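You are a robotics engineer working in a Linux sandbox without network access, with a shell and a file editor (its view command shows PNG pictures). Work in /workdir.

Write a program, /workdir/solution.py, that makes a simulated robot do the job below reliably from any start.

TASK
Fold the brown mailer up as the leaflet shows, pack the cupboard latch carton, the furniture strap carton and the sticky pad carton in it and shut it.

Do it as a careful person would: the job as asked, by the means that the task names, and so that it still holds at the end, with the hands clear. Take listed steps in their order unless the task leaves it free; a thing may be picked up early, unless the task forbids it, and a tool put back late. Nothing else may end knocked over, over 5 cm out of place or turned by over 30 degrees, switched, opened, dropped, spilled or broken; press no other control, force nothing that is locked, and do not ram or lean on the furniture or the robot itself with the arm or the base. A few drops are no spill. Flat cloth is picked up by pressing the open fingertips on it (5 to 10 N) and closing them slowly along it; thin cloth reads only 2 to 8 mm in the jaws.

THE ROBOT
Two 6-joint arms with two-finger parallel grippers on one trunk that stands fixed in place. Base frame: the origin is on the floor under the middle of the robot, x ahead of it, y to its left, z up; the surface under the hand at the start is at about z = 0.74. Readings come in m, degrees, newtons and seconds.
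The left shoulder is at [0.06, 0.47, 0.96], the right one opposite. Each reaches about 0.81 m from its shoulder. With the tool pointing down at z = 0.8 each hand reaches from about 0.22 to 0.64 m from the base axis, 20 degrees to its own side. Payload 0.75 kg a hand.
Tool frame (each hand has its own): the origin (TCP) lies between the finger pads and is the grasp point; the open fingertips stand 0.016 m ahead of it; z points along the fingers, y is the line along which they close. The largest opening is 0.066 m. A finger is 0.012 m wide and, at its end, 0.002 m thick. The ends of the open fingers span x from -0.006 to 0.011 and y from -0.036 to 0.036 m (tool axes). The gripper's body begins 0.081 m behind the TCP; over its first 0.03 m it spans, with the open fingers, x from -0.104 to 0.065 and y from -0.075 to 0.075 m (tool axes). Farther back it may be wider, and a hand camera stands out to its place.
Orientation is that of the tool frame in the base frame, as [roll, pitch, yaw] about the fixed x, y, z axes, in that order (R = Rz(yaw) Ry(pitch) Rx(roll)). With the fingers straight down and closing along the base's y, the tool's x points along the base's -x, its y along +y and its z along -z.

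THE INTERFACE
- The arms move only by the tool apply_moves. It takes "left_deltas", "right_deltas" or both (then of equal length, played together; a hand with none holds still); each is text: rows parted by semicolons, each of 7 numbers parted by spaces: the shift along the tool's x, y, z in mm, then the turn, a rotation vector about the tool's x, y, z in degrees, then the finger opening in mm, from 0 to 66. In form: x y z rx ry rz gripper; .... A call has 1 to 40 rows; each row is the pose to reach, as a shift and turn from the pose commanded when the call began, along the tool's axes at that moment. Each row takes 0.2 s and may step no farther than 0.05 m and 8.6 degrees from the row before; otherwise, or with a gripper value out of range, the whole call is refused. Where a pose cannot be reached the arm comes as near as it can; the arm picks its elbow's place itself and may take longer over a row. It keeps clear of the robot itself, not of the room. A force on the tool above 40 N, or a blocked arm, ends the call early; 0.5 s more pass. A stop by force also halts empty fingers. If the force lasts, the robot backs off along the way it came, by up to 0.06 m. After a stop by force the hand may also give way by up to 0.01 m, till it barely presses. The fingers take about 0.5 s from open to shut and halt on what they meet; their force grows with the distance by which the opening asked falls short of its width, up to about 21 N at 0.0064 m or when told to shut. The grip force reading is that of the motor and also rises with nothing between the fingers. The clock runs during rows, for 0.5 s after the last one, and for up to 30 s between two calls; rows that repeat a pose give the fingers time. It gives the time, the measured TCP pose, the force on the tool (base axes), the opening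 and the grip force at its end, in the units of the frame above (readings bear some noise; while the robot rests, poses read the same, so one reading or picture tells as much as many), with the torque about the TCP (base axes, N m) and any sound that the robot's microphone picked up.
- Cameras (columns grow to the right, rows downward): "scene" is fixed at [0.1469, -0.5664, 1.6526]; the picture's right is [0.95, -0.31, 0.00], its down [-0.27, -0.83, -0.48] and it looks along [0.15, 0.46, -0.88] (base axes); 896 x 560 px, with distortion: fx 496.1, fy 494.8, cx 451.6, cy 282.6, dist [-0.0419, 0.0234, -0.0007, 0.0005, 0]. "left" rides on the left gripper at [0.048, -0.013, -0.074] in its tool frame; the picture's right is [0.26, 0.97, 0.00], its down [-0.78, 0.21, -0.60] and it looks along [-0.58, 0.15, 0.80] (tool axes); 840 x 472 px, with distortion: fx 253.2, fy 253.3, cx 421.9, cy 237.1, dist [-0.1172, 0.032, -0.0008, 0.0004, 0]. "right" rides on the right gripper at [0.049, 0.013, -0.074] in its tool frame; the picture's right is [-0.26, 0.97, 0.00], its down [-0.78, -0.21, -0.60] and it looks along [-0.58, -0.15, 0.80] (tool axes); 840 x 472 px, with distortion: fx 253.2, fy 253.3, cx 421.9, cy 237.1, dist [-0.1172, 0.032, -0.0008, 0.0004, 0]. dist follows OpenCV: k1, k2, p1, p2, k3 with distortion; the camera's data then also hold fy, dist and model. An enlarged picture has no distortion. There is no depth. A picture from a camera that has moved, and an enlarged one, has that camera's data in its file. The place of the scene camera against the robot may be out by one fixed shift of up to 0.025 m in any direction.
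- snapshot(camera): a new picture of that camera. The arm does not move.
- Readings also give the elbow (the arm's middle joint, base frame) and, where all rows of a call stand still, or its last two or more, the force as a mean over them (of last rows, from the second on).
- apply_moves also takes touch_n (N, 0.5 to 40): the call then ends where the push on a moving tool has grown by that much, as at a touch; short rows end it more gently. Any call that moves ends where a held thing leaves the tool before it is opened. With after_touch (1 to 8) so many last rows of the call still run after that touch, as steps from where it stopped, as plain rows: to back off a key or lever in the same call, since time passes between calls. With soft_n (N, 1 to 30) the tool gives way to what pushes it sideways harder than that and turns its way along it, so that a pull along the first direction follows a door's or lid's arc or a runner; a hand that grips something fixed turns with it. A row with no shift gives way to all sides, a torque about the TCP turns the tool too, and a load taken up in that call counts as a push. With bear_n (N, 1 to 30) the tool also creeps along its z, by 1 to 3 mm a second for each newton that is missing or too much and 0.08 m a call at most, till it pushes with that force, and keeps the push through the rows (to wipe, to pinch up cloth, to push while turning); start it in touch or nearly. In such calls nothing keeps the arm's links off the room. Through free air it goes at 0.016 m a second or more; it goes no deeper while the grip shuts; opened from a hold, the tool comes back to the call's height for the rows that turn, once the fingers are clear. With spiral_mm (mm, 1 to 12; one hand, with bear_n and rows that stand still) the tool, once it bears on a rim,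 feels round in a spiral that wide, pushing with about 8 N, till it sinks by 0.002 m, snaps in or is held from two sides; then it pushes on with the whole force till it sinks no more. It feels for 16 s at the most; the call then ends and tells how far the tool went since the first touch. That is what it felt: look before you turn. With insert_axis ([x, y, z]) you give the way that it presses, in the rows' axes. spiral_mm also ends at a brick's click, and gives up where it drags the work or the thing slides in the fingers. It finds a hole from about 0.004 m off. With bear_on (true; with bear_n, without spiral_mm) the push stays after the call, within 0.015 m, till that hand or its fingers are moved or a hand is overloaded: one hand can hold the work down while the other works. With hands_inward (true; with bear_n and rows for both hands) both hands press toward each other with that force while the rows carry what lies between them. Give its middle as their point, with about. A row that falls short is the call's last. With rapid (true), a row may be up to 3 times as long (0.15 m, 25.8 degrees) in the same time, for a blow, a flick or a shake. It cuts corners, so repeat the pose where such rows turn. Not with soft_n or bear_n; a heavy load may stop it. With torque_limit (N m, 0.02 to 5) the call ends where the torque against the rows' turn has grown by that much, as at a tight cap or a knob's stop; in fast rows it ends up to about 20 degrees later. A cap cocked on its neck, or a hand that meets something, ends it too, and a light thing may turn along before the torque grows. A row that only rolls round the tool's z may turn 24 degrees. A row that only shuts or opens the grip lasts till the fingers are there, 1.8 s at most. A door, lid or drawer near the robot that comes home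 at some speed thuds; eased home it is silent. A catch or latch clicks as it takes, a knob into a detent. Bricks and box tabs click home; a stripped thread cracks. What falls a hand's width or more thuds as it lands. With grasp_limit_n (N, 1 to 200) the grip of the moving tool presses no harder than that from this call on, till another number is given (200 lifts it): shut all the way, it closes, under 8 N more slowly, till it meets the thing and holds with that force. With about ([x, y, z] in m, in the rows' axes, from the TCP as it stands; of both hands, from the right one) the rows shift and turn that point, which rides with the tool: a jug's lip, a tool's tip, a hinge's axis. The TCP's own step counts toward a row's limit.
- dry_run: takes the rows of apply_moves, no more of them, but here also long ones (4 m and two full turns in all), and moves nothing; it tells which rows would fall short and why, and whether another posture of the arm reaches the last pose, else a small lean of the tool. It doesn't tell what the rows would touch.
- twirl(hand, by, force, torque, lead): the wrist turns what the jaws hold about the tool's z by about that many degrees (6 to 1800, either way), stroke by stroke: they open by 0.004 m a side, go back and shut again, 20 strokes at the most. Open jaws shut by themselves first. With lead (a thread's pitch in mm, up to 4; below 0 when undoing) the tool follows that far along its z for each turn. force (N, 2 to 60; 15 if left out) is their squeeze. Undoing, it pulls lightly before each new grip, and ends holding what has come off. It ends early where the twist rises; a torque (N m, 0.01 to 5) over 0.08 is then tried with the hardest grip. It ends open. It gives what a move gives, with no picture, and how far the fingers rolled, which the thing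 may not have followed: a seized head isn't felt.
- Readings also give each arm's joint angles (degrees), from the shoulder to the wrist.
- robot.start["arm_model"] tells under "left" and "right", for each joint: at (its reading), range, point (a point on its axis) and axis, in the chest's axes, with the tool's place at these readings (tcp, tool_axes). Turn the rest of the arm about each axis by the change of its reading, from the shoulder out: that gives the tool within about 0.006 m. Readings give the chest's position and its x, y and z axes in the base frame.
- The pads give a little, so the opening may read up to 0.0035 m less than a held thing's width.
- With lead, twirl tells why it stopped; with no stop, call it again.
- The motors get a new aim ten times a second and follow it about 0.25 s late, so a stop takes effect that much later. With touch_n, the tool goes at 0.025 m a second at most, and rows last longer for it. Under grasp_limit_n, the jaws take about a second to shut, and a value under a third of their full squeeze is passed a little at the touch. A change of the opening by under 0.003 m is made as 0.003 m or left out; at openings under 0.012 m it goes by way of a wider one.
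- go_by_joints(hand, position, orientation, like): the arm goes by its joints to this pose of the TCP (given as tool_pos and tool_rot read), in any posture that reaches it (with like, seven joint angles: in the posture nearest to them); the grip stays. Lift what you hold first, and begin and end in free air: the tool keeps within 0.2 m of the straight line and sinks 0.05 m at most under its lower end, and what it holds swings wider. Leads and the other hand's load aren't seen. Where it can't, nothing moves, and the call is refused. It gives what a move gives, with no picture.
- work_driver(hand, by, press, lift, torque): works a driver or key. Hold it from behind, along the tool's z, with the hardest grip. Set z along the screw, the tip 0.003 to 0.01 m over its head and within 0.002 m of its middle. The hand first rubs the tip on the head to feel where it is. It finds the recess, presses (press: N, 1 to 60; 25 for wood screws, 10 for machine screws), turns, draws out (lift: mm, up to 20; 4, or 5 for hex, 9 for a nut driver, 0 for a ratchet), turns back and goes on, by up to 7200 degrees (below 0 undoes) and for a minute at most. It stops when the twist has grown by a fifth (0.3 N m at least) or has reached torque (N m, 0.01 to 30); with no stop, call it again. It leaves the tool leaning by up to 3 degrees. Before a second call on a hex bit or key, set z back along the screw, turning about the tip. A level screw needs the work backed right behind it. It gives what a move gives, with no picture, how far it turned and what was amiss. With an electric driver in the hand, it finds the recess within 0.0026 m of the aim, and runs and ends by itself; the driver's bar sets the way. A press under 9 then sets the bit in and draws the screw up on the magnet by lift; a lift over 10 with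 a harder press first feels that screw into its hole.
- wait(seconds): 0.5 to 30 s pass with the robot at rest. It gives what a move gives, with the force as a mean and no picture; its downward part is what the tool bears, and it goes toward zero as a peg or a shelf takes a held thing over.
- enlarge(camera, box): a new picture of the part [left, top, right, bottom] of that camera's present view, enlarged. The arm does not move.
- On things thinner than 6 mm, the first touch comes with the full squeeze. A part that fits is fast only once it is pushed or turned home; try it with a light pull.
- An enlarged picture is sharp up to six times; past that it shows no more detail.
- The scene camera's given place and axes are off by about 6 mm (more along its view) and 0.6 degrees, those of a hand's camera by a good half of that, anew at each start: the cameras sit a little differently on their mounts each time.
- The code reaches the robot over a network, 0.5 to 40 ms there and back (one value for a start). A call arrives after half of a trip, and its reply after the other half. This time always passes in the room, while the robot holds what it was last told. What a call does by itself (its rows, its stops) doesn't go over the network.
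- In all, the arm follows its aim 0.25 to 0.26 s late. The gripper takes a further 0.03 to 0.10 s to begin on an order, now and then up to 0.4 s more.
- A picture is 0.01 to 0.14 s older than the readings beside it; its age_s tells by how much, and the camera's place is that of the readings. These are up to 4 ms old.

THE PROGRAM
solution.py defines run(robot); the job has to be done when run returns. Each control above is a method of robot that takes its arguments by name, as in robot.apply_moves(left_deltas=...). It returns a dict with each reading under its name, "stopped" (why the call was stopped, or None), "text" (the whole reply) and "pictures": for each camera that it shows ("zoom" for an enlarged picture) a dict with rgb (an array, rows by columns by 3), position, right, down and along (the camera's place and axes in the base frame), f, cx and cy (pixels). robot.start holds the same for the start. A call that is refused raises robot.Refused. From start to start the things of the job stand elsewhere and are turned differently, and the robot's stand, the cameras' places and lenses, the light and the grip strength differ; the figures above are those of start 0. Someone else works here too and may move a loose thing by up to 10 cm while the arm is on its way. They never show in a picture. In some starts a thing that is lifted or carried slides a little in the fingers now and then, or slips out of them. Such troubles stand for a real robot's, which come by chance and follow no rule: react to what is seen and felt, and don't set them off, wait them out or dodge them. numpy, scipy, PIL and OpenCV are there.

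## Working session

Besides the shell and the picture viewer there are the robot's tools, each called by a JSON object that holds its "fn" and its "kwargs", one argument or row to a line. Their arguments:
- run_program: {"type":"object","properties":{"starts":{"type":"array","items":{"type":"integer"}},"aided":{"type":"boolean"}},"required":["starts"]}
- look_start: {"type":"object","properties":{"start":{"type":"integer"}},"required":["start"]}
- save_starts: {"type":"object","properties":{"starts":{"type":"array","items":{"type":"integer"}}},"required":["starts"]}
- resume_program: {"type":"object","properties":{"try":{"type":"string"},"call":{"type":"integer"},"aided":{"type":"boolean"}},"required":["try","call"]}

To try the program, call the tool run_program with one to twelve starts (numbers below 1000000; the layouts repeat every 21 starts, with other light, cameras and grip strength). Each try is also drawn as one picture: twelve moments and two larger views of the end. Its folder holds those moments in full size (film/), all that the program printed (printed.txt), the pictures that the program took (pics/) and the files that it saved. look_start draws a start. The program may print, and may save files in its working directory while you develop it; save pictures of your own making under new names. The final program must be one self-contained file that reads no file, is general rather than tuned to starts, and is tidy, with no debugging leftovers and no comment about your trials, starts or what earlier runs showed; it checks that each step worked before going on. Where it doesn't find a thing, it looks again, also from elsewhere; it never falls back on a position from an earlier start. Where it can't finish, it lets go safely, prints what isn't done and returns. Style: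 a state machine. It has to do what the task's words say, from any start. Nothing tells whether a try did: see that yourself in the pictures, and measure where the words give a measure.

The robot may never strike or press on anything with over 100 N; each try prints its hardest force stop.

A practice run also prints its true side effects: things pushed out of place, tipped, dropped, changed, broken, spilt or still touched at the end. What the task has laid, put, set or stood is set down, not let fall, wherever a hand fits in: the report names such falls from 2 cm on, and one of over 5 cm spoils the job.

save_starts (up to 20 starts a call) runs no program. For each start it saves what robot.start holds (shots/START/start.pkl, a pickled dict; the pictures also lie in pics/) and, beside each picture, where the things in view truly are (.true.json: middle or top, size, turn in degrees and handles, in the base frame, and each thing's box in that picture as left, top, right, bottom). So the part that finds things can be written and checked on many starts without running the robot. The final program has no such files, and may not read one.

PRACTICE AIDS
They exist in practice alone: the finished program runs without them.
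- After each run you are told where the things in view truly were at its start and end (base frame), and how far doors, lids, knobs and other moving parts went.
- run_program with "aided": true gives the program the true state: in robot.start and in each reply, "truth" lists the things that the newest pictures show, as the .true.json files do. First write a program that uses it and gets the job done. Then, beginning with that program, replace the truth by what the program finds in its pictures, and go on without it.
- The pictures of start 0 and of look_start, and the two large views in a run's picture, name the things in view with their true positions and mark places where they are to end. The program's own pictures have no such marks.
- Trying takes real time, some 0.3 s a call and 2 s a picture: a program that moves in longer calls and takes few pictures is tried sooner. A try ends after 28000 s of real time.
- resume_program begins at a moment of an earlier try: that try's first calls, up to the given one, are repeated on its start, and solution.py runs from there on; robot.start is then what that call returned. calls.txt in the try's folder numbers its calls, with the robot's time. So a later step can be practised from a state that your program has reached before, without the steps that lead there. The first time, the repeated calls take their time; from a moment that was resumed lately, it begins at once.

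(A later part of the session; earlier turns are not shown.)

```bash
cd /workdir/dev; wc -l *.py; cat mk.sh; cat core.py
```

```text
    81 base0.py
    70 box.py
    12 cal0.py
    28 cal1.py
    11 camlib.py
    60 chk.py
    19 col.py
   332 core.py
    11 d1.py
   140 devtools.py
    20 e1.py
    17 e10.py
    29 e2.py
    26 e3.py
    35 e4.py
    34 e5.py
    30 e6.py
     8 e7.py
    15 e8.py
     4 e9.py
    52 fake.py
    10 fing0.py
    39 fing1.py
    20 fitk.py
    15 fr.py
     7 k.py
    22 kin.py
    13 mont.py
    20 plot.py
    73 pnp0.py
   157 prim.py
     7 sv.py
    14 t1.py
    16 topv.py
   198 track.py
    18 tt.py
   176 vision0.py
  1839 total
cd /workdir/dev; cat core.py vision0.py box.py track.py devtools.py prim.py $1 > ../solution.py; echo; echo "run=guarded(run)" >> ../solution.py
import re

import numpy as np
import cv2
from scipy.ndimage import map_coordinates
from scipy.optimize import least_squares
from scipy.spatial.transform import Rotation

# Lengths are in millimetres and angles in degrees throughout.

# ---------------------------------------------------------------- geometry

X, Y, Z = np.eye(3)
TABLE = 740.0


def vec(*a):
    return np.array(a, float)


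def unit(v):
    v = np.asarray(v, float)
    return v / np.linalg.norm(v, axis=-1, keepdims=True)


def cos(a):
    return np.cos(np.radians(a))


def sin(a):
    return np.sin(np.radians(a))


def atan2(y, x):
    return np.degrees(np.arctan2(y, x))


def wrap(a, period=360.0):
    return (a + period / 2) % period - period / 2


def turn(v):
    """Rotation matrix of a rotation vector."""
    return cv2.Rodrigues(np.radians(np.asarray(v, float)))[0]


def turn_vector(R):
    return np.degrees(Rotation.from_matrix(R).as_rotvec())


def rot_x(a):
    c, s = cos(a), sin(a)
    return np.array([[1, 0, 0], [0, c, -s], [0, s, c]])


def rot_y(a):
    c, s = cos(a), sin(a)
    return np.array([[c, 0, s], [0, 1, 0], [-s, 0, c]])


def rot_z(a):
    c, s = cos(a), sin(a)
    return np.array([[c, -s, 0], [s, c, 0], [0, 0, 1]])


class Pose:
    """A rigid placement; a * b is b given in the frame a."""

    def __init__(self, p=(0, 0, 0), R=None):
        self.p = np.array(p, float)
        self.R = np.eye(3) if R is None else R

    def __mul__(self, other):
        return Pose(self.p + self.R @ other.p, self.R @ other.R)

    def __call__(self, points):
        return np.asarray(points, float) @ self.R.T + self.p

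    def inverse(self):
        return Pose(-self.R.T @ self.p, self.R.T)

    def shifted(self, d):
        return Pose(self.p + d, self.R)

    def nudged(self, x):
        """Shifted by x[:3] and turned about its own origin by x[3:]."""
        return Pose(self.p + x[:3], turn(x[3:]) @ self.R)

    def minus(self, other):
        return np.r_[self.p - other.p, turn_vector(self.R @ other.R.T)]


def on_table(x, y, yaw):
    return Pose((x, y, TABLE), rot_z(yaw))


def grip_axes(yaw, lean_x=0.0, lean_y=0.0):
    """Tool axes pointing down with the camera side toward `yaw`; the body leans toward +x and +y by the angles given."""
    return turn((-lean_y, lean_x, 0)) @ rot_z(yaw) @ np.diag([1.0, -1.0, -1.0])


class Trouble(Exception):
    """A step cannot go on as planned."""


# ---------------------------------------------------------------- arms

SIDE = {"left": 1, "right": -1}
UPPER_ARM, FOREARM, HAND = vec(59.55, 0, 300), 300.0, 199.8
FLANGE = np.array([[0, 0, 1.0], [0, 1, 0], [-1, 0, 0]])
TIP = Pose((2.6, 0, 16))
JOINT_LOW = vec(-170, -100, 14, -168, -100, -170)
JOINT_HIGH = vec(170, 71, 175, 168, 122, 170)
FRICTION = vec(0.16, 0.76, 0.42, 0.14, 0.2, 0.14)
SAG = vec(0, -0.85, 0, 0, 0, 0)
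STIFFNESS = vec(1.3, 4.4, 4.4, 0.45, 1.8, 0.3) * 1000
CALIBRATION_SPREAD = np.r_[1, 1, 1.5, 3, 3, 4, [1.0] * 3, [0.4] * 3, [3.0] * 3, [0.5] * 3]
WORK_MIDDLE = vec(330, 0, TABLE)


def forward(side, q):
    """Pose of the TCP, and a point on each joint's axis with its direction."""
    shoulder = vec(60, 470 * side, 960)
    waist = rot_z(-side * q[0])
    upper = waist @ rot_y(q[1])
    lower = upper @ rot_y(q[2] - 90)
    elbow = shoulder + upper @ UPPER_ARM
    wrist = elbow + lower[:, 0] * FOREARM
    rolled = lower @ rot_x(-side * q[3])
    hand = rolled @ rot_y(q[4]) @ rot_x(-side * q[5])
    points = np.array([shoulder, shoulder, elbow, wrist, wrist, wrist])
    axes = np.array([-side * Z, waist[:, 1], waist[:, 1], -side * lower[:, 0], rolled[:, 1], -side * hand[:, 0]])
    return Pose(wrist + hand[:, 0] * HAND, hand @ FLANGE), points, axes


def backward(side, pose, near):
    """Joint angles nearest to `near` that give the TCP's pose, or None."""
    w = pose.p - pose.R[:, 2] * HAND - vec(60, 470 * side, 960)
    reach, span, upper = np.hypot(w[0], w[1]), np.linalg.norm(w), np.linalg.norm(UPPER_ARM)
    if span >= upper + FOREARM:
        return None
    waist = atan2(w[1], w[0])
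    rise = atan2(w[2], reach) + np.degrees(np.arccos((upper ** 2 + span ** 2 - FOREARM ** 2) / (2 * upper * span)))
    shoulder = atan2(UPPER_ARM[2], UPPER_ARM[0]) - rise
    pitch = atan2(upper * sin(rise) - w[2], reach - upper * cos(rise))
    M = (rot_z(waist) @ rot_y(pitch)).T @ pose.R @ FLANGE.T
    bend = np.degrees(np.arccos(np.clip(M[0, 0], -1, 1)))
    roll, spin = -side * atan2(M[1, 0], -M[2, 0]), -side * atan2(M[0, 1], M[0, 2])
    arm = [-side * waist, shoulder, pitch + 90 - shoulder]
    options = [vec(*arm, near[3] + wrap(roll + flip - near[3]), sign * bend, near[5] + wrap(spin + flip - near[5]))
               for flip, sign in ((0, 1), (180, -1))]
    return min(options, key=lambda q: np.abs(q - near).sum())


class Arm:
    """One arm: its readings, its calibration and the aim last sent to it. Poses are those of the fingertips' middle."""

    def __init__(self, name, reply):
        self.name, self.side = name, SIDE[name]
        self.calibration, self.bias = np.zeros(18), np.zeros(6)
        self.eye = Pose((48.6, -12.9 * self.side, -74.1), unit(np.array(
            [[0.2559 * self.side, 0.9667, 0], [-0.7758, 0.2053 * self.side, -0.5966], [-0.5768, 0.1527 * self.side, 0.8025]])).T)
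        self.read(reply)
        self.opening = self.width
        self.rest_at(self.joints)

    def read(self, reply):
        angles = np.delete(np.array(reply[self.name + "_joint angles"], float), 2)
        tcp = Pose(np.array(reply[self.name + "_tool_pos"]) * 1000,
                   Rotation.from_euler("xyz", reply[self.name + "_tool_rot"], degrees=True).as_matrix())
        pose, points, axes = forward(self.side, angles)
        J = np.vstack([np.radians(np.cross(axes, pose.p - points)).T / 0.06, axes.T / 0.04])
        error = tcp.minus(pose) / np.repeat([0.06, 0.04], 3)
        self.joints = angles + np.linalg.solve(J.T @ J + np.eye(6) / 0.04 ** 2, J.T @ error)
        self.width = reply[self.name + "_gripper_width"] * 1000
        self.force = np.array(reply[self.name + "_wrist_force"], float)

    def rest_at(self, q):
        self.aim, self.wanted, self.drag = q.copy(), q.copy(), np.zeros(6)

    def frames(self, calibration=None):
        c = self.calibration if calibration is None else calibration
        stand = Pose(WORK_MIDDLE + c[12:15], turn(c[15:18])) * Pose(-WORK_MIDDLE)
        return stand, c[:6], Pose(c[6:9], turn(c[9:12])) * TIP

    def pose_at(self, q, calibration=None):
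        stand, offsets, tool = self.frames(calibration)
        return stand * forward(self.side, q + offsets)[0] * tool

    def joints_for(self, pose, near):
        stand, offsets, tool = self.frames()
        q = backward(self.side, stand.inverse() * pose * tool.inverse(), near + offsets)
        return None if q is None else q - offsets

    @property
    def pose(self):
        return self.pose_at(self.joints)

    @property
    def goal(self):
        return self.pose_at(self.wanted)

    def camera_pose(self):
        return self.pose * TIP.inverse() * self.eye

    def yielding(self, q, push):
        """How far the joints' aim has to lie beyond q for the fingertips to push with the given force."""
        pose, points, axes = forward(self.side, q)
        return np.cross(axes, (pose * TIP).p - points) @ push / STIFFNESS


class Way:
    """A waypoint; what is left out stays as it was. `push` is a force to exert there, `dwell` a number of rows to stay,
    and `roomy` lets the hand roll the long way round where its last joint needs that."""

    def __init__(self, pose=None, opening=None, push=None, step=None, dwell=0, roomy=False):
        self.pose, self.opening, self.push, self.step, self.dwell, self.roomy = pose, opening, push, step, dwell, roomy


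class Motion:
    """Turns waypoints into rows, leading each joint's aim by its friction."""

    def __init__(self, robot):
        self.robot = robot
        self.arms = {name: Arm(name, robot.start) for name in SIDE}
        self.push = {name: np.zeros(3) for name in SIDE}
        self.reply = robot.start

    def take(self, reply):
        self.reply = reply
        for arm in self.arms.values():
            arm.read(reply)

    @staticmethod
    def line(arm, pose, target, q, pace, least, roomy):
        """Joint angles along the straight way from one pose to another."""
        d, roll = target.minus(pose), 0
        if roomy:
            tilt = np.cross(pose.R[:, 2], target.R[:, 2])
            d[3:] = tilt / (np.linalg.norm(tilt) + 1e-9) * atan2(np.linalg.norm(tilt), pose.R[:, 2] @ target.R[:, 2])
            tilted = Motion.line(arm, pose, pose.nudged(d), q, pace, 0, None)[-1]
            roll = wrap(arm.joints_for(target, tilted)[5]) - tilted[5]
        count = max(int(np.ceil(max(np.linalg.norm(d[:3]) / pace, np.hypot(np.linalg.norm(d[3:]), roll) / min(7, pace)) - 1e-3)), least, 1)
        joints, checked = [q], 5 if roomy is None else 6
        for t in np.arange(1, count + 1) / count:
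            q = arm.joints_for(pose.nudged(d * t) * Pose(R=rot_z(-arm.side * roll * t)), q)
            if q is None or ((q < JOINT_LOW) | (q > JOINT_HIGH))[:checked].any() or np.abs(q - joints[-1]).max() > 40:
                raise Trouble(f"the {arm.name} arm cannot reach {np.round(target.p)} {np.round(joints[-1])} {q}")
            joints.append(q)
        return joints[1:]

    def plan(self, arm, ways, step):
        """Rows (joints, opening, push) along the waypoints; raises Trouble where the arm cannot follow."""
        pose, q, opening, push, rows = arm.goal, arm.wanted, arm.opening, self.push[arm.name], []
        for way in ways:
            way = Way(way) if isinstance(way, Pose) else way
            target = way.pose or pose
            end_push = push if way.push is None else np.asarray(way.push, float)
            end_opening = opening if way.opening is None else way.opening
            line = self.line(arm, pose, target, q, way.step or step, int(np.ceil(np.linalg.norm(end_push - push) / 3)), way.roomy)
            rows += [(q, opening + (end_opening - opening) * t, push + (end_push - push) * t)
                     for q, t in zip(line, np.linspace(0, 1, len(line) + 1)[1:])]
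            q = line[-1]
            rows += [rows[-1]] * way.dwell
            pose, opening, push = target, end_opening, end_push
        return rows

    def send(self, aims, **options):
        """aims: for each arm a list of (joint aim, opening)."""
        first, length = 0, max(map(len, aims.values()))
        while first < length:
            text = {}
            for arm, rows in aims.items():
                origin = forward(arm.side, arm.aim)[0].inverse()
                steps = [(origin * forward(arm.side, q)[0], opening) for q, opening in rows[first:first + 40]]
                text[arm.name + "_deltas"] = "; ".join(
                    " ".join(f"{x:.3f}" for x in (*s.p, *turn_vector(s.R), np.clip(opening, 0, 66))) for s, opening in steps)
            self.take(self.robot.apply_moves(**text, **options))
            stop = self.reply["stopped"]
            if stop and "left the tool" in stop:
                first += int(re.search(r"row (\d+)", stop + " row 40")[1]) - 1
                aims = {arm: aims.get(arm) or [(arm.aim, arm.opening)] * length for arm in self.arms.values()}
                for arm in aims:
                    arm.aim = arm.joints
                continue
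            if stop or "short" in self.reply["text"]:
                for arm in self.arms.values():
                    arm.rest_at(arm.joints)
                    self.push[arm.name] = np.zeros(3)
                raise Trouble(f"a move ended early: {stop or self.reply['text']}")
            for arm, rows in aims.items():
                arm.aim, arm.opening = rows[first:first + 40][-1]
            first += 40

    def move(self, paths, step=25.0, free=True, **options):
        """Plays the waypoints of one arm or of both together; `free` tells that they end without a load."""
        plans = {arm: self.plan(arm, ways, step) for arm, ways in paths.items()}
        length = max(map(len, plans.values()))
        aims = {}
        for arm, rows in plans.items():
            aims[arm] = []
            for q, opening, push in rows + [rows[-1]] * (length - len(rows)):
                arm.drag = np.clip(arm.drag + (q - arm.wanted) / 0.08, -1, 1)
                arm.wanted, self.push[arm.name] = q, push
                aims[arm].append((q + SAG + arm.bias + FRICTION * arm.drag + arm.yielding(q, push), opening))
        self.send(aims, **options)
        for arm in plans:
            if free and not self.push[arm.name].any():
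                arm.bias = arm.bias + 0.6 * np.clip(arm.wanted - arm.joints, -1, 1) * np.abs(arm.drag)

    def settle(self, arm, within=0.7, tries=4):
        """Brings a free arm to its goal by correcting the aim of each joint that is off."""
        for _ in range(tries):
            if np.linalg.norm(arm.pose.p - arm.goal.p) < within:
                return
            error = arm.wanted - arm.joints
            off = np.abs(error) > vec(0.04, 0.04, 0.05, 0.12, 0.08, 0.3)
            arm.drag = np.where(off, np.sign(error), arm.drag)
            self.send({arm: [(np.where(off, arm.wanted + SAG + arm.bias + 0.9 * FRICTION * arm.drag, arm.aim), arm.opening)]})
            arm.bias = arm.bias + 0.8 * off * np.clip(arm.wanted - arm.joints, -1, 1)

    def swing(self, arm, pose, near=None):
        """Goes to a pose in free air by the joints, which also makes the arm's aim known exactly."""
        q = arm.joints_for(pose, arm.wanted if near is None else near)
        if q is None:
            raise Trouble(f"the {arm.name} arm cannot reach {np.round(pose.p)}")
        tcp = forward(arm.side, q)[0]
        self.take(self.robot.go_by_joints(
            hand=arm.name, position=(tcp.p / 1000).tolist(),
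            orientation=Rotation.from_matrix(tcp.R).as_euler("xyz", degrees=True).tolist(), like=np.insert(q, 2, 0).tolist()))
        arm.rest_at(arm.joints)
        self.push[arm.name] = np.zeros(3)
```

```bash
cd /workdir/dev; cat box.py; cat prim.py; cat e9.py
```

```text
# ---------------------------------------------------------------- the mailer

# Each flap: the panel that it hangs on, a point of its crease and the way it points in the flat blank.
CREASES = {"front wall": ("base", (-56.5, 0), (-1, 0)), "back wall": ("base", (56.6, 0), (1, 0)),
           "lid": ("back wall", (125.8, 0), (1, 0)), "tuck flap": ("lid", (235.3, 0), (1, 0))}
for _side, _s in SIDE.items():
    CREASES.update({f"{_side} front ear": ("front wall", (0, 90 * _s), (0, _s)),
                    f"{_side} back ear": ("back wall", (0, 90 * _s), (0, _s)),
                    f"{_side} outer wall": ("base", (0, 93.4 * _s), (0, _s)),
                    f"{_side} wall top": (f"{_side} outer wall", (0, 162.3 * _s), (0, _s)),
                    f"{_side} inner wall": (f"{_side} wall top", (0, 169.1 * _s), (0, _s)),
                    f"{_side} lid wing": ("lid", (0, 82 * _s), (0, _s))})


class Mailer:
    """The base's pose and the creases' angles. Points of any panel are given by their place in the flat blank."""

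    def __init__(self, pose, angles=None):
        self.pose, self.angles = pose, dict.fromkeys(CREASES, 0.0) | (angles or {})

    def bent(self, angles):
        return Mailer(self.pose, self.angles | angles)

    @property
    def yaw(self):
        return atan2(self.pose.R[1, 0], self.pose.R[0, 0])

    def hinge(self, name):
        """A point on a crease, and the axis about which its flap rises."""
        parent, at, out = CREASES[name]
        pose = self.panel(parent)
        return pose(vec(*at, CARD / 2)), pose.R @ (out[1], -out[0], 0)

    def panel(self, name):
        if name == "base":
            return self.pose
        parent, at, out = CREASES[name]
        pivot = vec(*at, CARD / 2)
        return self.panel(parent) * Pose(pivot, turn(vec(out[1], -out[0], 0) * self.angles[name])) * Pose(-pivot)


def tool_axes(body, camera):
    """Tool axes with the gripper's body in the direction `body` from the tips, and its camera as nearly toward `camera` as can be."""
    z = -unit(body)
    y = unit(np.cross(z, camera))
    return np.array([np.cross(y, z), y, z]).T


def finger_at(point, R, opening, toward):
    """Pose of the hand that has the inner edge of the fingertip on the side `toward` at a point."""
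    return Pose(point - R[:, 1] * np.sign(R[:, 1] @ toward) * opening / 2, R)


def _panels():
    halves = {"front ear": [(-59.6, 90), (-123.1, 90), (-121.7, 116), (-107.9, 141.5), (-63, 141.5), (-59.6, 138)],
              "back ear": [(59.6, 90), (59.6, 138), (63, 141.5), (107.9, 141.5), (121.7, 116), (123.1, 90)],
              "outer wall": [(-57.9, 93.4), (-57.9, 162.3), (57.9, 162.3), (57.9, 93.4)],
              "wall top": [(-57.9, 162.3), (-53.6, 169.1), (53.6, 169.1), (57.9, 162.3)],
              "inner wall": [(-53.6, 169.1), (-51, 234.8), (51, 234.8), (53.6, 169.1)],
              "lid wing": [(128.5, 82), (129, 90), (132.5, 100), (146, 119), (160, 131.5), (174, 141), (207.3, 141), (228, 82)]}
    panels = {f"{side} {name}": (np.array(corners, float) * (1, s))[::s] for name, corners in halves.items() for side, s in SIDE.items()}
    for name, half in {"base": [(-56.5, 93.4), (56.6, 93.4)], "front wall": [(-125.4, 90), (-56.5, 90)], "back wall": [(56.6, 90), (125.8, 90)],
                       "lid": [(125.8, 82), (235.3, 82)], "tuck flap": [(235.3, 77), (278, 77), (288, 74), (295, 67), (297.5, 57)]}.items():
        panels[name] = np.vstack([half, (np.array(half) * (1, -1))[::-1]])
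    return panels


PANELS = _panels()


def press(m, A, B, point, body, camera, force=12, opening=0, rise=40):
    P = lambda z: B * Pose(vec(*point, z), tool_axes(body, camera))
    m.move({A: [Way(P(rise), opening), P(10)]}, step=30)
    m.move({A: [Way(P(CARD), step=4), Way(push=(0, 0, -force))]}, free=False)


def let_up(m, arms, rise=30):
    m.move({A: [Way(A.pose, push=(0, 0, 0)), A.pose.shifted((0, 0, rise))] for A in arms}, step=15, free=False)


def slide(m, box, target, force=12):
    L, R = m.arms['left'], m.arms['right']
    P = lambda B, A, z: Pose(B((0, 190 * A.side, z)), tool_axes(Z, (0, A.side, 0)))
    m.move({A: [Way(P(box.pose, A, 60), 0), P(box.pose, A, 10)] for A in (L, R)}, step=35)
    m.move({A: [Way(P(box.pose, A, CARD), step=4), Way(push=(0, 0, -force))] for A in (L, R)}, free=False)
    start = {A: box.pose.inverse()(A.pose.p) * (1, 1, 0) + (0, 0, CARD) for A in (L, R)}
    d = target.minus(box.pose)
    pull = {A: unit(target(start[A]) - box.pose(start[A])) * .6 * force - force * Z for A in (L, R)}
    m.move({A: [Way(push=pull[A])] + [Way(Pose(box.pose.nudged(d * t)(start[A]), A.goal.R)) for t in (.33, .66, 1)] for A in (L, R)}, step=12, free=False)
    for A in (L, R): rep(m, A, 'slid')
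    box.pose = target
    let_up(m, (L, R), 50)


def true_box(m, box):
    T = m.robot.truth; t = T['brown mailer']
    box.pose = on_table(t['centre'][0] * 1000 - 3.7, t['centre'][1] * 1000 + 3.3, t['yaw'] + 90.8)
    for k in CREASES:
        if k in T and k in m.robot.fresh: box.angles[k] = T[k]['now']
    return box.pose


def lift_edge(m, A, box, name, point, top, cam, force=7, w=50):
    """Friction-lifts the flap by its free edge at the flat point."""
    B = box.pose; out = vec(*CREASES[name][2], 0)
    def way(a, gap, z, push, step):
        F = box.bent({name: a}).panel(name)
        R = B.R @ tool_axes(Z + out * np.tan(np.radians(8 + a / 3)), cam)
        return Way(finger_at(F(vec(*point, z) + gap * out), R, w, B.R @ out), w, push=push, step=step)
    o = B.R @ out
    tip = lambda: B.inverse()(A.pose(np.sign(A.pose.R[:, 1] @ o) * vec(0, A.width / 2, 0)))
    m.move({A: [way(0, 3.5, 30, (0, 0, 0), 30), way(0, 3.5, 10, None, 20)]}); m.settle(A)
    m.move({A: [way(0, 3.5, 0, None, 3), Way(push=(0, 0, -5))]}, free=False)
    print('down at', tip() - (*point, 0))
    m.move({A: [way(0, 0, 0, -force * o - 4 * Z, 2), Way(push=-force * o - 2 * Z, dwell=1)]}, free=False)
    print('edge at', tip() - (*point, 0))
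    m.move({A: [way(a, 0, 1, -force * (o * cos(a) + Z * sin(a)), 5) for a in np.linspace(0, top, 1 + top // 9)[1:]]}, free=False)
    print('lifted to', tip() - B.inverse()(box.bent({name: top}).panel(name)(vec(*point, 1))))


SWING = {"back": dict(su=1, cam=-1, ear=(50, 42, 25, 0, -25, -48, -62), beta=(15, 15, 15, 15, 15, 15, 15), hold=-22),
         "front": dict(su=-1, cam=-1, ear=(50, 42, 25, 0, -25, -45, -55), beta=(0, 10, 24, 29, 29, 29, 29), hold=-12)}


def fold_wall(m, box, end, C):
    L, R = m.arms['left'], m.arms['right']; S = SWING[end]; su = S['su']; wall, ear = end + ' wall', f'left {end} ear'
    press(m, R, box.pose, (S['hold'], -15), (0, -.15, 1), (0, -1, 0), 22, rise=100)
    m.move({L: [Way(box.pose * Pose((101 * su, 125, 45), tool_axes((0, .15, 1), (-1, 0, 0))), 50)]}); observe(m, box, [L, R], 6)
    lift_edge(m, L, box, ear, (101 * su, 141.5), 50, (-1, 0, 0), force=6)
    r = [47]
    def fork(a, w=0, out=9, push=None, z=1.4, beta=None):
        e, b = (np.interp(a, (0, 30, 60, 90, 110, 130, 150), S[k]) for k in ('ear', 'beta')); b = b if beta is None else beta
        E = box.bent({wall: a, ear: e}).panel(ear)
        return Way(E * Pose((su * (56.5 + r[0]), 90 + out, z), tool_axes((su * sin(b), cos(b), 0), (S['cam'], 0, 0))), w, push=push)
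    def force(a, radial=0):
        W = box.bent({wall: a}).panel(wall).R
        return W[:, 2] * 4 * (.45 * a + 6) / r[0] - su * radial * W[:, 0]
    m.move({L: [fork(0, 30, 45, (0, 0, 0), 15, 0), fork(0, 14, 25, z=6), fork(0, 14, 9, z=6)]}, step=10, free=False); rep(m, L, 'in', box.pose)
    m.move({L: [fork(0), Way(dwell=2)]}, free=False); rep(m, L, 'pinch', box.pose)
    m.move({L: [fork(x, push=force(x)) for x in np.linspace(0, 90, 10)[1:]]}, step=10, free=False); rep(m, L, 'a90', box.pose)
    box.angles[wall] = 90
    if not globals().get('FAKE'): r[0] = L.pose.p[2] - TABLE - 1.4 - 9 * sin(S['beta'][3]) * 0
    m.move({L: [fork(92, push=force(92, 6))]}, free=False)
    let_up(m, [R], 15); m.move({R: [R.goal.shifted((0, 0, 70)), R.goal.shifted((0, -160, 70))]})
    press(m, R, box.pose, (0, -185), Z, (0, -1, 0), 18, rise=60); rep(m, L, 'alone', box.pose)
    m.move({L: [fork(x, push=force(x, 4)) for x in np.linspace(92, 135, 6)[1:]]}, step=10, free=False); rep(m, L, 'a135', box.pose)
    m.move({L: [fork(141, push=force(141, 2) - 3 * Z)]}, step=10, free=False)
    B = box.pose; RR = B.R @ tool_axes((su * .2, -.1, 1), (0, -1, 0))
    def on(a, up=0, f=0, **k):
        W = box.bent({wall: a}).panel(wall); return Way(Pose(W((su * (56.5 + 60), -30, -up)), RR), 0, push=f * unit(W.R[:, 2] - Z), **k)
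    let_up(m, [R], 90); observe(m, box, [R], 12)
    m.move({R: [Way(on(140).pose.shifted((0, 0, 45))), on(140, 6), on(142, step=4), on(145, f=12, step=5)]}, free=False); rep(m, R, 'on', B)
    box.angles[wall] = 145
    m.move({L: [Way(L.pose, push=(0, 0, 0)), Way(opening=30, dwell=2), Way(L.pose * Pose((0, 0, -70)))]}, step=15, free=False); film(m, C, 400, 'on')
    checkpoint(m, 'on' + end, box=box)
    for f in (20, 27, 32, 32):
        a = 180 - np.degrees(np.arcsin((R.pose.p[2] - TABLE - 2.8) / 60))
        m.move({R: [on(a + 1, f=f, dwell=2)]}, free=False); rep(m, R, 'f%d a%.0f' % (f, a), B); film(m, C, 400, 'f')
    m.move({R: [on(155), on(140), Way(on(140).pose.shifted((0, -110, 10))), Way(on(140).pose.shifted((0, -160, 60)))]}, step=15, free=False); film(m, C, 400, 'free')
    m.robot.wait(seconds=20); film(m, C, 400, 'free')


def hold_base(m, A, box, u=-14, v=40, force=20, cam=1):
    s = A.side
    R = tool_axes((0, .22 * s, 1), (0, s * cam, 0))
    m.move({A: [Way(box.pose * Pose((u - 10, 220 * s, 130), R), 0, roomy=True)]}, step=35)
    press(m, A, box.pose, (u, v * s), (0, .22 * s, 1), (0, s * cam, 0), force, rise=110)


def fold_ear(m, A, box, end, C):
    s, su = A.side, SWING[end]['su']; W = box.panel(end + ' wall')
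    def at(y, z, w, late=0, back=0, **k):
        beta, h = (33 - 10 * late, 18 + 20 * late) if end == 'back' else (43, 18)
        R = W.R @ tool_axes((su * sin(beta), s * cos(beta), 0), (-1, 0, 0))
        return Way(finger_at(W((su * (56.5 + h), s * (90 + y), z)) - back * R[:, 2], R, w, W.R[:, 2]), w, **k)
    z0 = min(-12, 52 * sin(box.angles[f'{A.name} {end} ear']) - 16)
    m.move({A: [Way(Pose(box.pose((0, 230 * s, 110)), at(0, 0, 0).pose.R), 0, roomy=True, step=35), at(38, z0, 0, back=70), at(38, z0, 0)]}, step=25)
    m.move({A: [at(39, 8, 0), at(32, 24, 0), at(18, 35, 44), at(0, 37, 46)]}, step=10, free=False)
    rep(m, A, 'e90', box.pose); film(m, C, 500, 'e90')
    m.move({A: [at(-16, 30, 35, .4), at(-25, 18, 22, 1)]}, step=10, free=False)
    rep(m, A, 'swept', box.pose); film(m, C, 500, 'swept')
    m.move({A: [at(-25, 1.4, 0, 1), Way(dwell=2)]}, step=8, free=False); rep(m, A, 'pinch', box.pose); film(m, C, 500, 'pinch')
    m.move({A: [at(-20, 30, 36, 1), Way(dwell=1), at(0, 37, 46, 1), at(0, 37, 46, 1, back=90)]}, step=15, free=False)


def roll_side(m, A, H, box, C, stage=0):
    s, B = A.side, box.pose; n = A.name; o = B.R @ (0, s, 0); U = 22
    RA = B.R @ rot_x(-s * 48) @ tool_axes(Z, -X); RH = B.R @ rot_x(s * 34) @ tool_axes(Z, (0, s, 0))
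    def inner(h1, h2, h3, d, u=U):
        return box.bent({n + ' outer wall': h1, n + ' wall top': h2, n + ' inner wall': h3}).panel(n + ' inner wall')((u, s * (169.1 + d), 0))
    def go(tag, *ways, step=10, arm=A):
        m.move({arm: [Pose(inner(*x), RA) if isinstance(x, tuple) else x for x in ways]}, step=step, free=False); rep(m, arm, tag, B); film(m, C, 400, tag)
    E = 65.7
    a0 = box.angles[n + ' inner wall'] + box.angles[n + ' wall top']
    def under(a, off=0):
        p = inner(0, a / 8, a * 7 / 8, E) + (off - 6) * o - 19 * Z
        return Pose((*p[:2], max(p[2], TABLE + 5)), RA)
    top = lambda v, z, inward, down: Way(Pose(B((U, s * v, z)), RA), push=-inward * o - down * Z)
    if stage < 1:
        m.move({A: [Way(under(a0, 30).shifted((0, 0, 40)), 0), under(a0, 15), under(a0)] + [under(a) for a in np.linspace(a0, 65, 4)[1:]]}, step=12, free=False)
        go('h90', (0, 12, 52, 42), (0, 12, 52, 14), (15, 12, 45, 13), (30, 12, 42, 12), (45, 12, 40, 11), (60, 12, 40, 10), (75, 12, 38, 9), (90, 14, 38, 8))
        go('top', top(84, 79, 3, 4), top(81, 75, 5, 10), top(79, 71.5, 4, 15), Way(dwell=1), step=2)
        checkpoint(m, 'top' + n, box=box)
    def shove(h2, h3, d, gap=0, force=0):
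        return Way(Pose(inner(90, h2, h3, d, -12) + RH[:, 0] * (-4.9 - gap), RH), 0, push=force * o)
    let_up(m, [H], 25); rep(m, A, 'alone', B)
    go('near', Way(Pose(B((-12, -s * 10, 95)), RH), 0), shove(90, 30, 50, 10), arm=H, step=20)
    go('swing', shove(90, 50, 50), shove(90, 68, 50), arm=H, step=6)
    go('scrape', shove(80, 88, 48, 0, 4), shove(66, 108, 47, 0, 5), arm=H, step=4)
    go('home', shove(80, 101, 47, 0, 5), Way(dwell=2), arm=H, step=4); rep(m, A, 'top', B)
    go('back', shove(90, 80, 47), arm=H, step=2)
    go('off', Way(A.pose, push=(0, 0, 0)), A.pose.shifted(15 * Z), A.pose.shifted(40 * o + 30 * Z))
    checkpoint(m, 'rolled', box=box)


def hold_ears(m, H, box, cam=1, force=20):
    s, B = H.side, box.pose; R = B.R @ tool_axes((0, .3 * s, 1), (0, s * cam, 0))
    def on(t, up=0, **k):
        b = box.bent({w: box.angles[w] * (1 - t) + 90 * t for w in ('front wall', 'back wall')})
        P = np.array([b.panel(f'{H.name} {e} ear')((su * (56.5 + 57), s * 131, 1.4)) for e, su in (('front', -1), ('back', 1))])
        return Way(Pose(P.mean(0) + (0, 0, up), R), min(66, np.linalg.norm(P[0] - P[1]) - 1.7), **k)
    m.move({H: [on(0, 60, roomy=True)]}); observe(m, box, [H], 4, loose={k: 4 for k in ('front wall', 'back wall', H.name + ' front ear', H.name + ' back ear')})
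    m.move({H: [on(0, 10, dwell=2)]}); m.settle(H); rep(m, H, 'over', B)
    m.move({H: [on(0, -1, push=(0, 0, -2)), on(.5, push=(0, 0, -4)), on(1, push=(0, 0, -8)), Way(push=(0, 0, -force))]}, step=2, free=False); rep(m, H, 'held', B)
    box.angles.update({'front wall': 90, 'back wall': 90})
def run(robot):
    m,ex=restore(robot,'/workdir/runs/043_start2/ck_held.pkl'); L,R=m.arms['left'],m.arms['right']
    box=ex['box']; C=vec(400,-20,780)
    roll_side(m,R,L,box,C)
```

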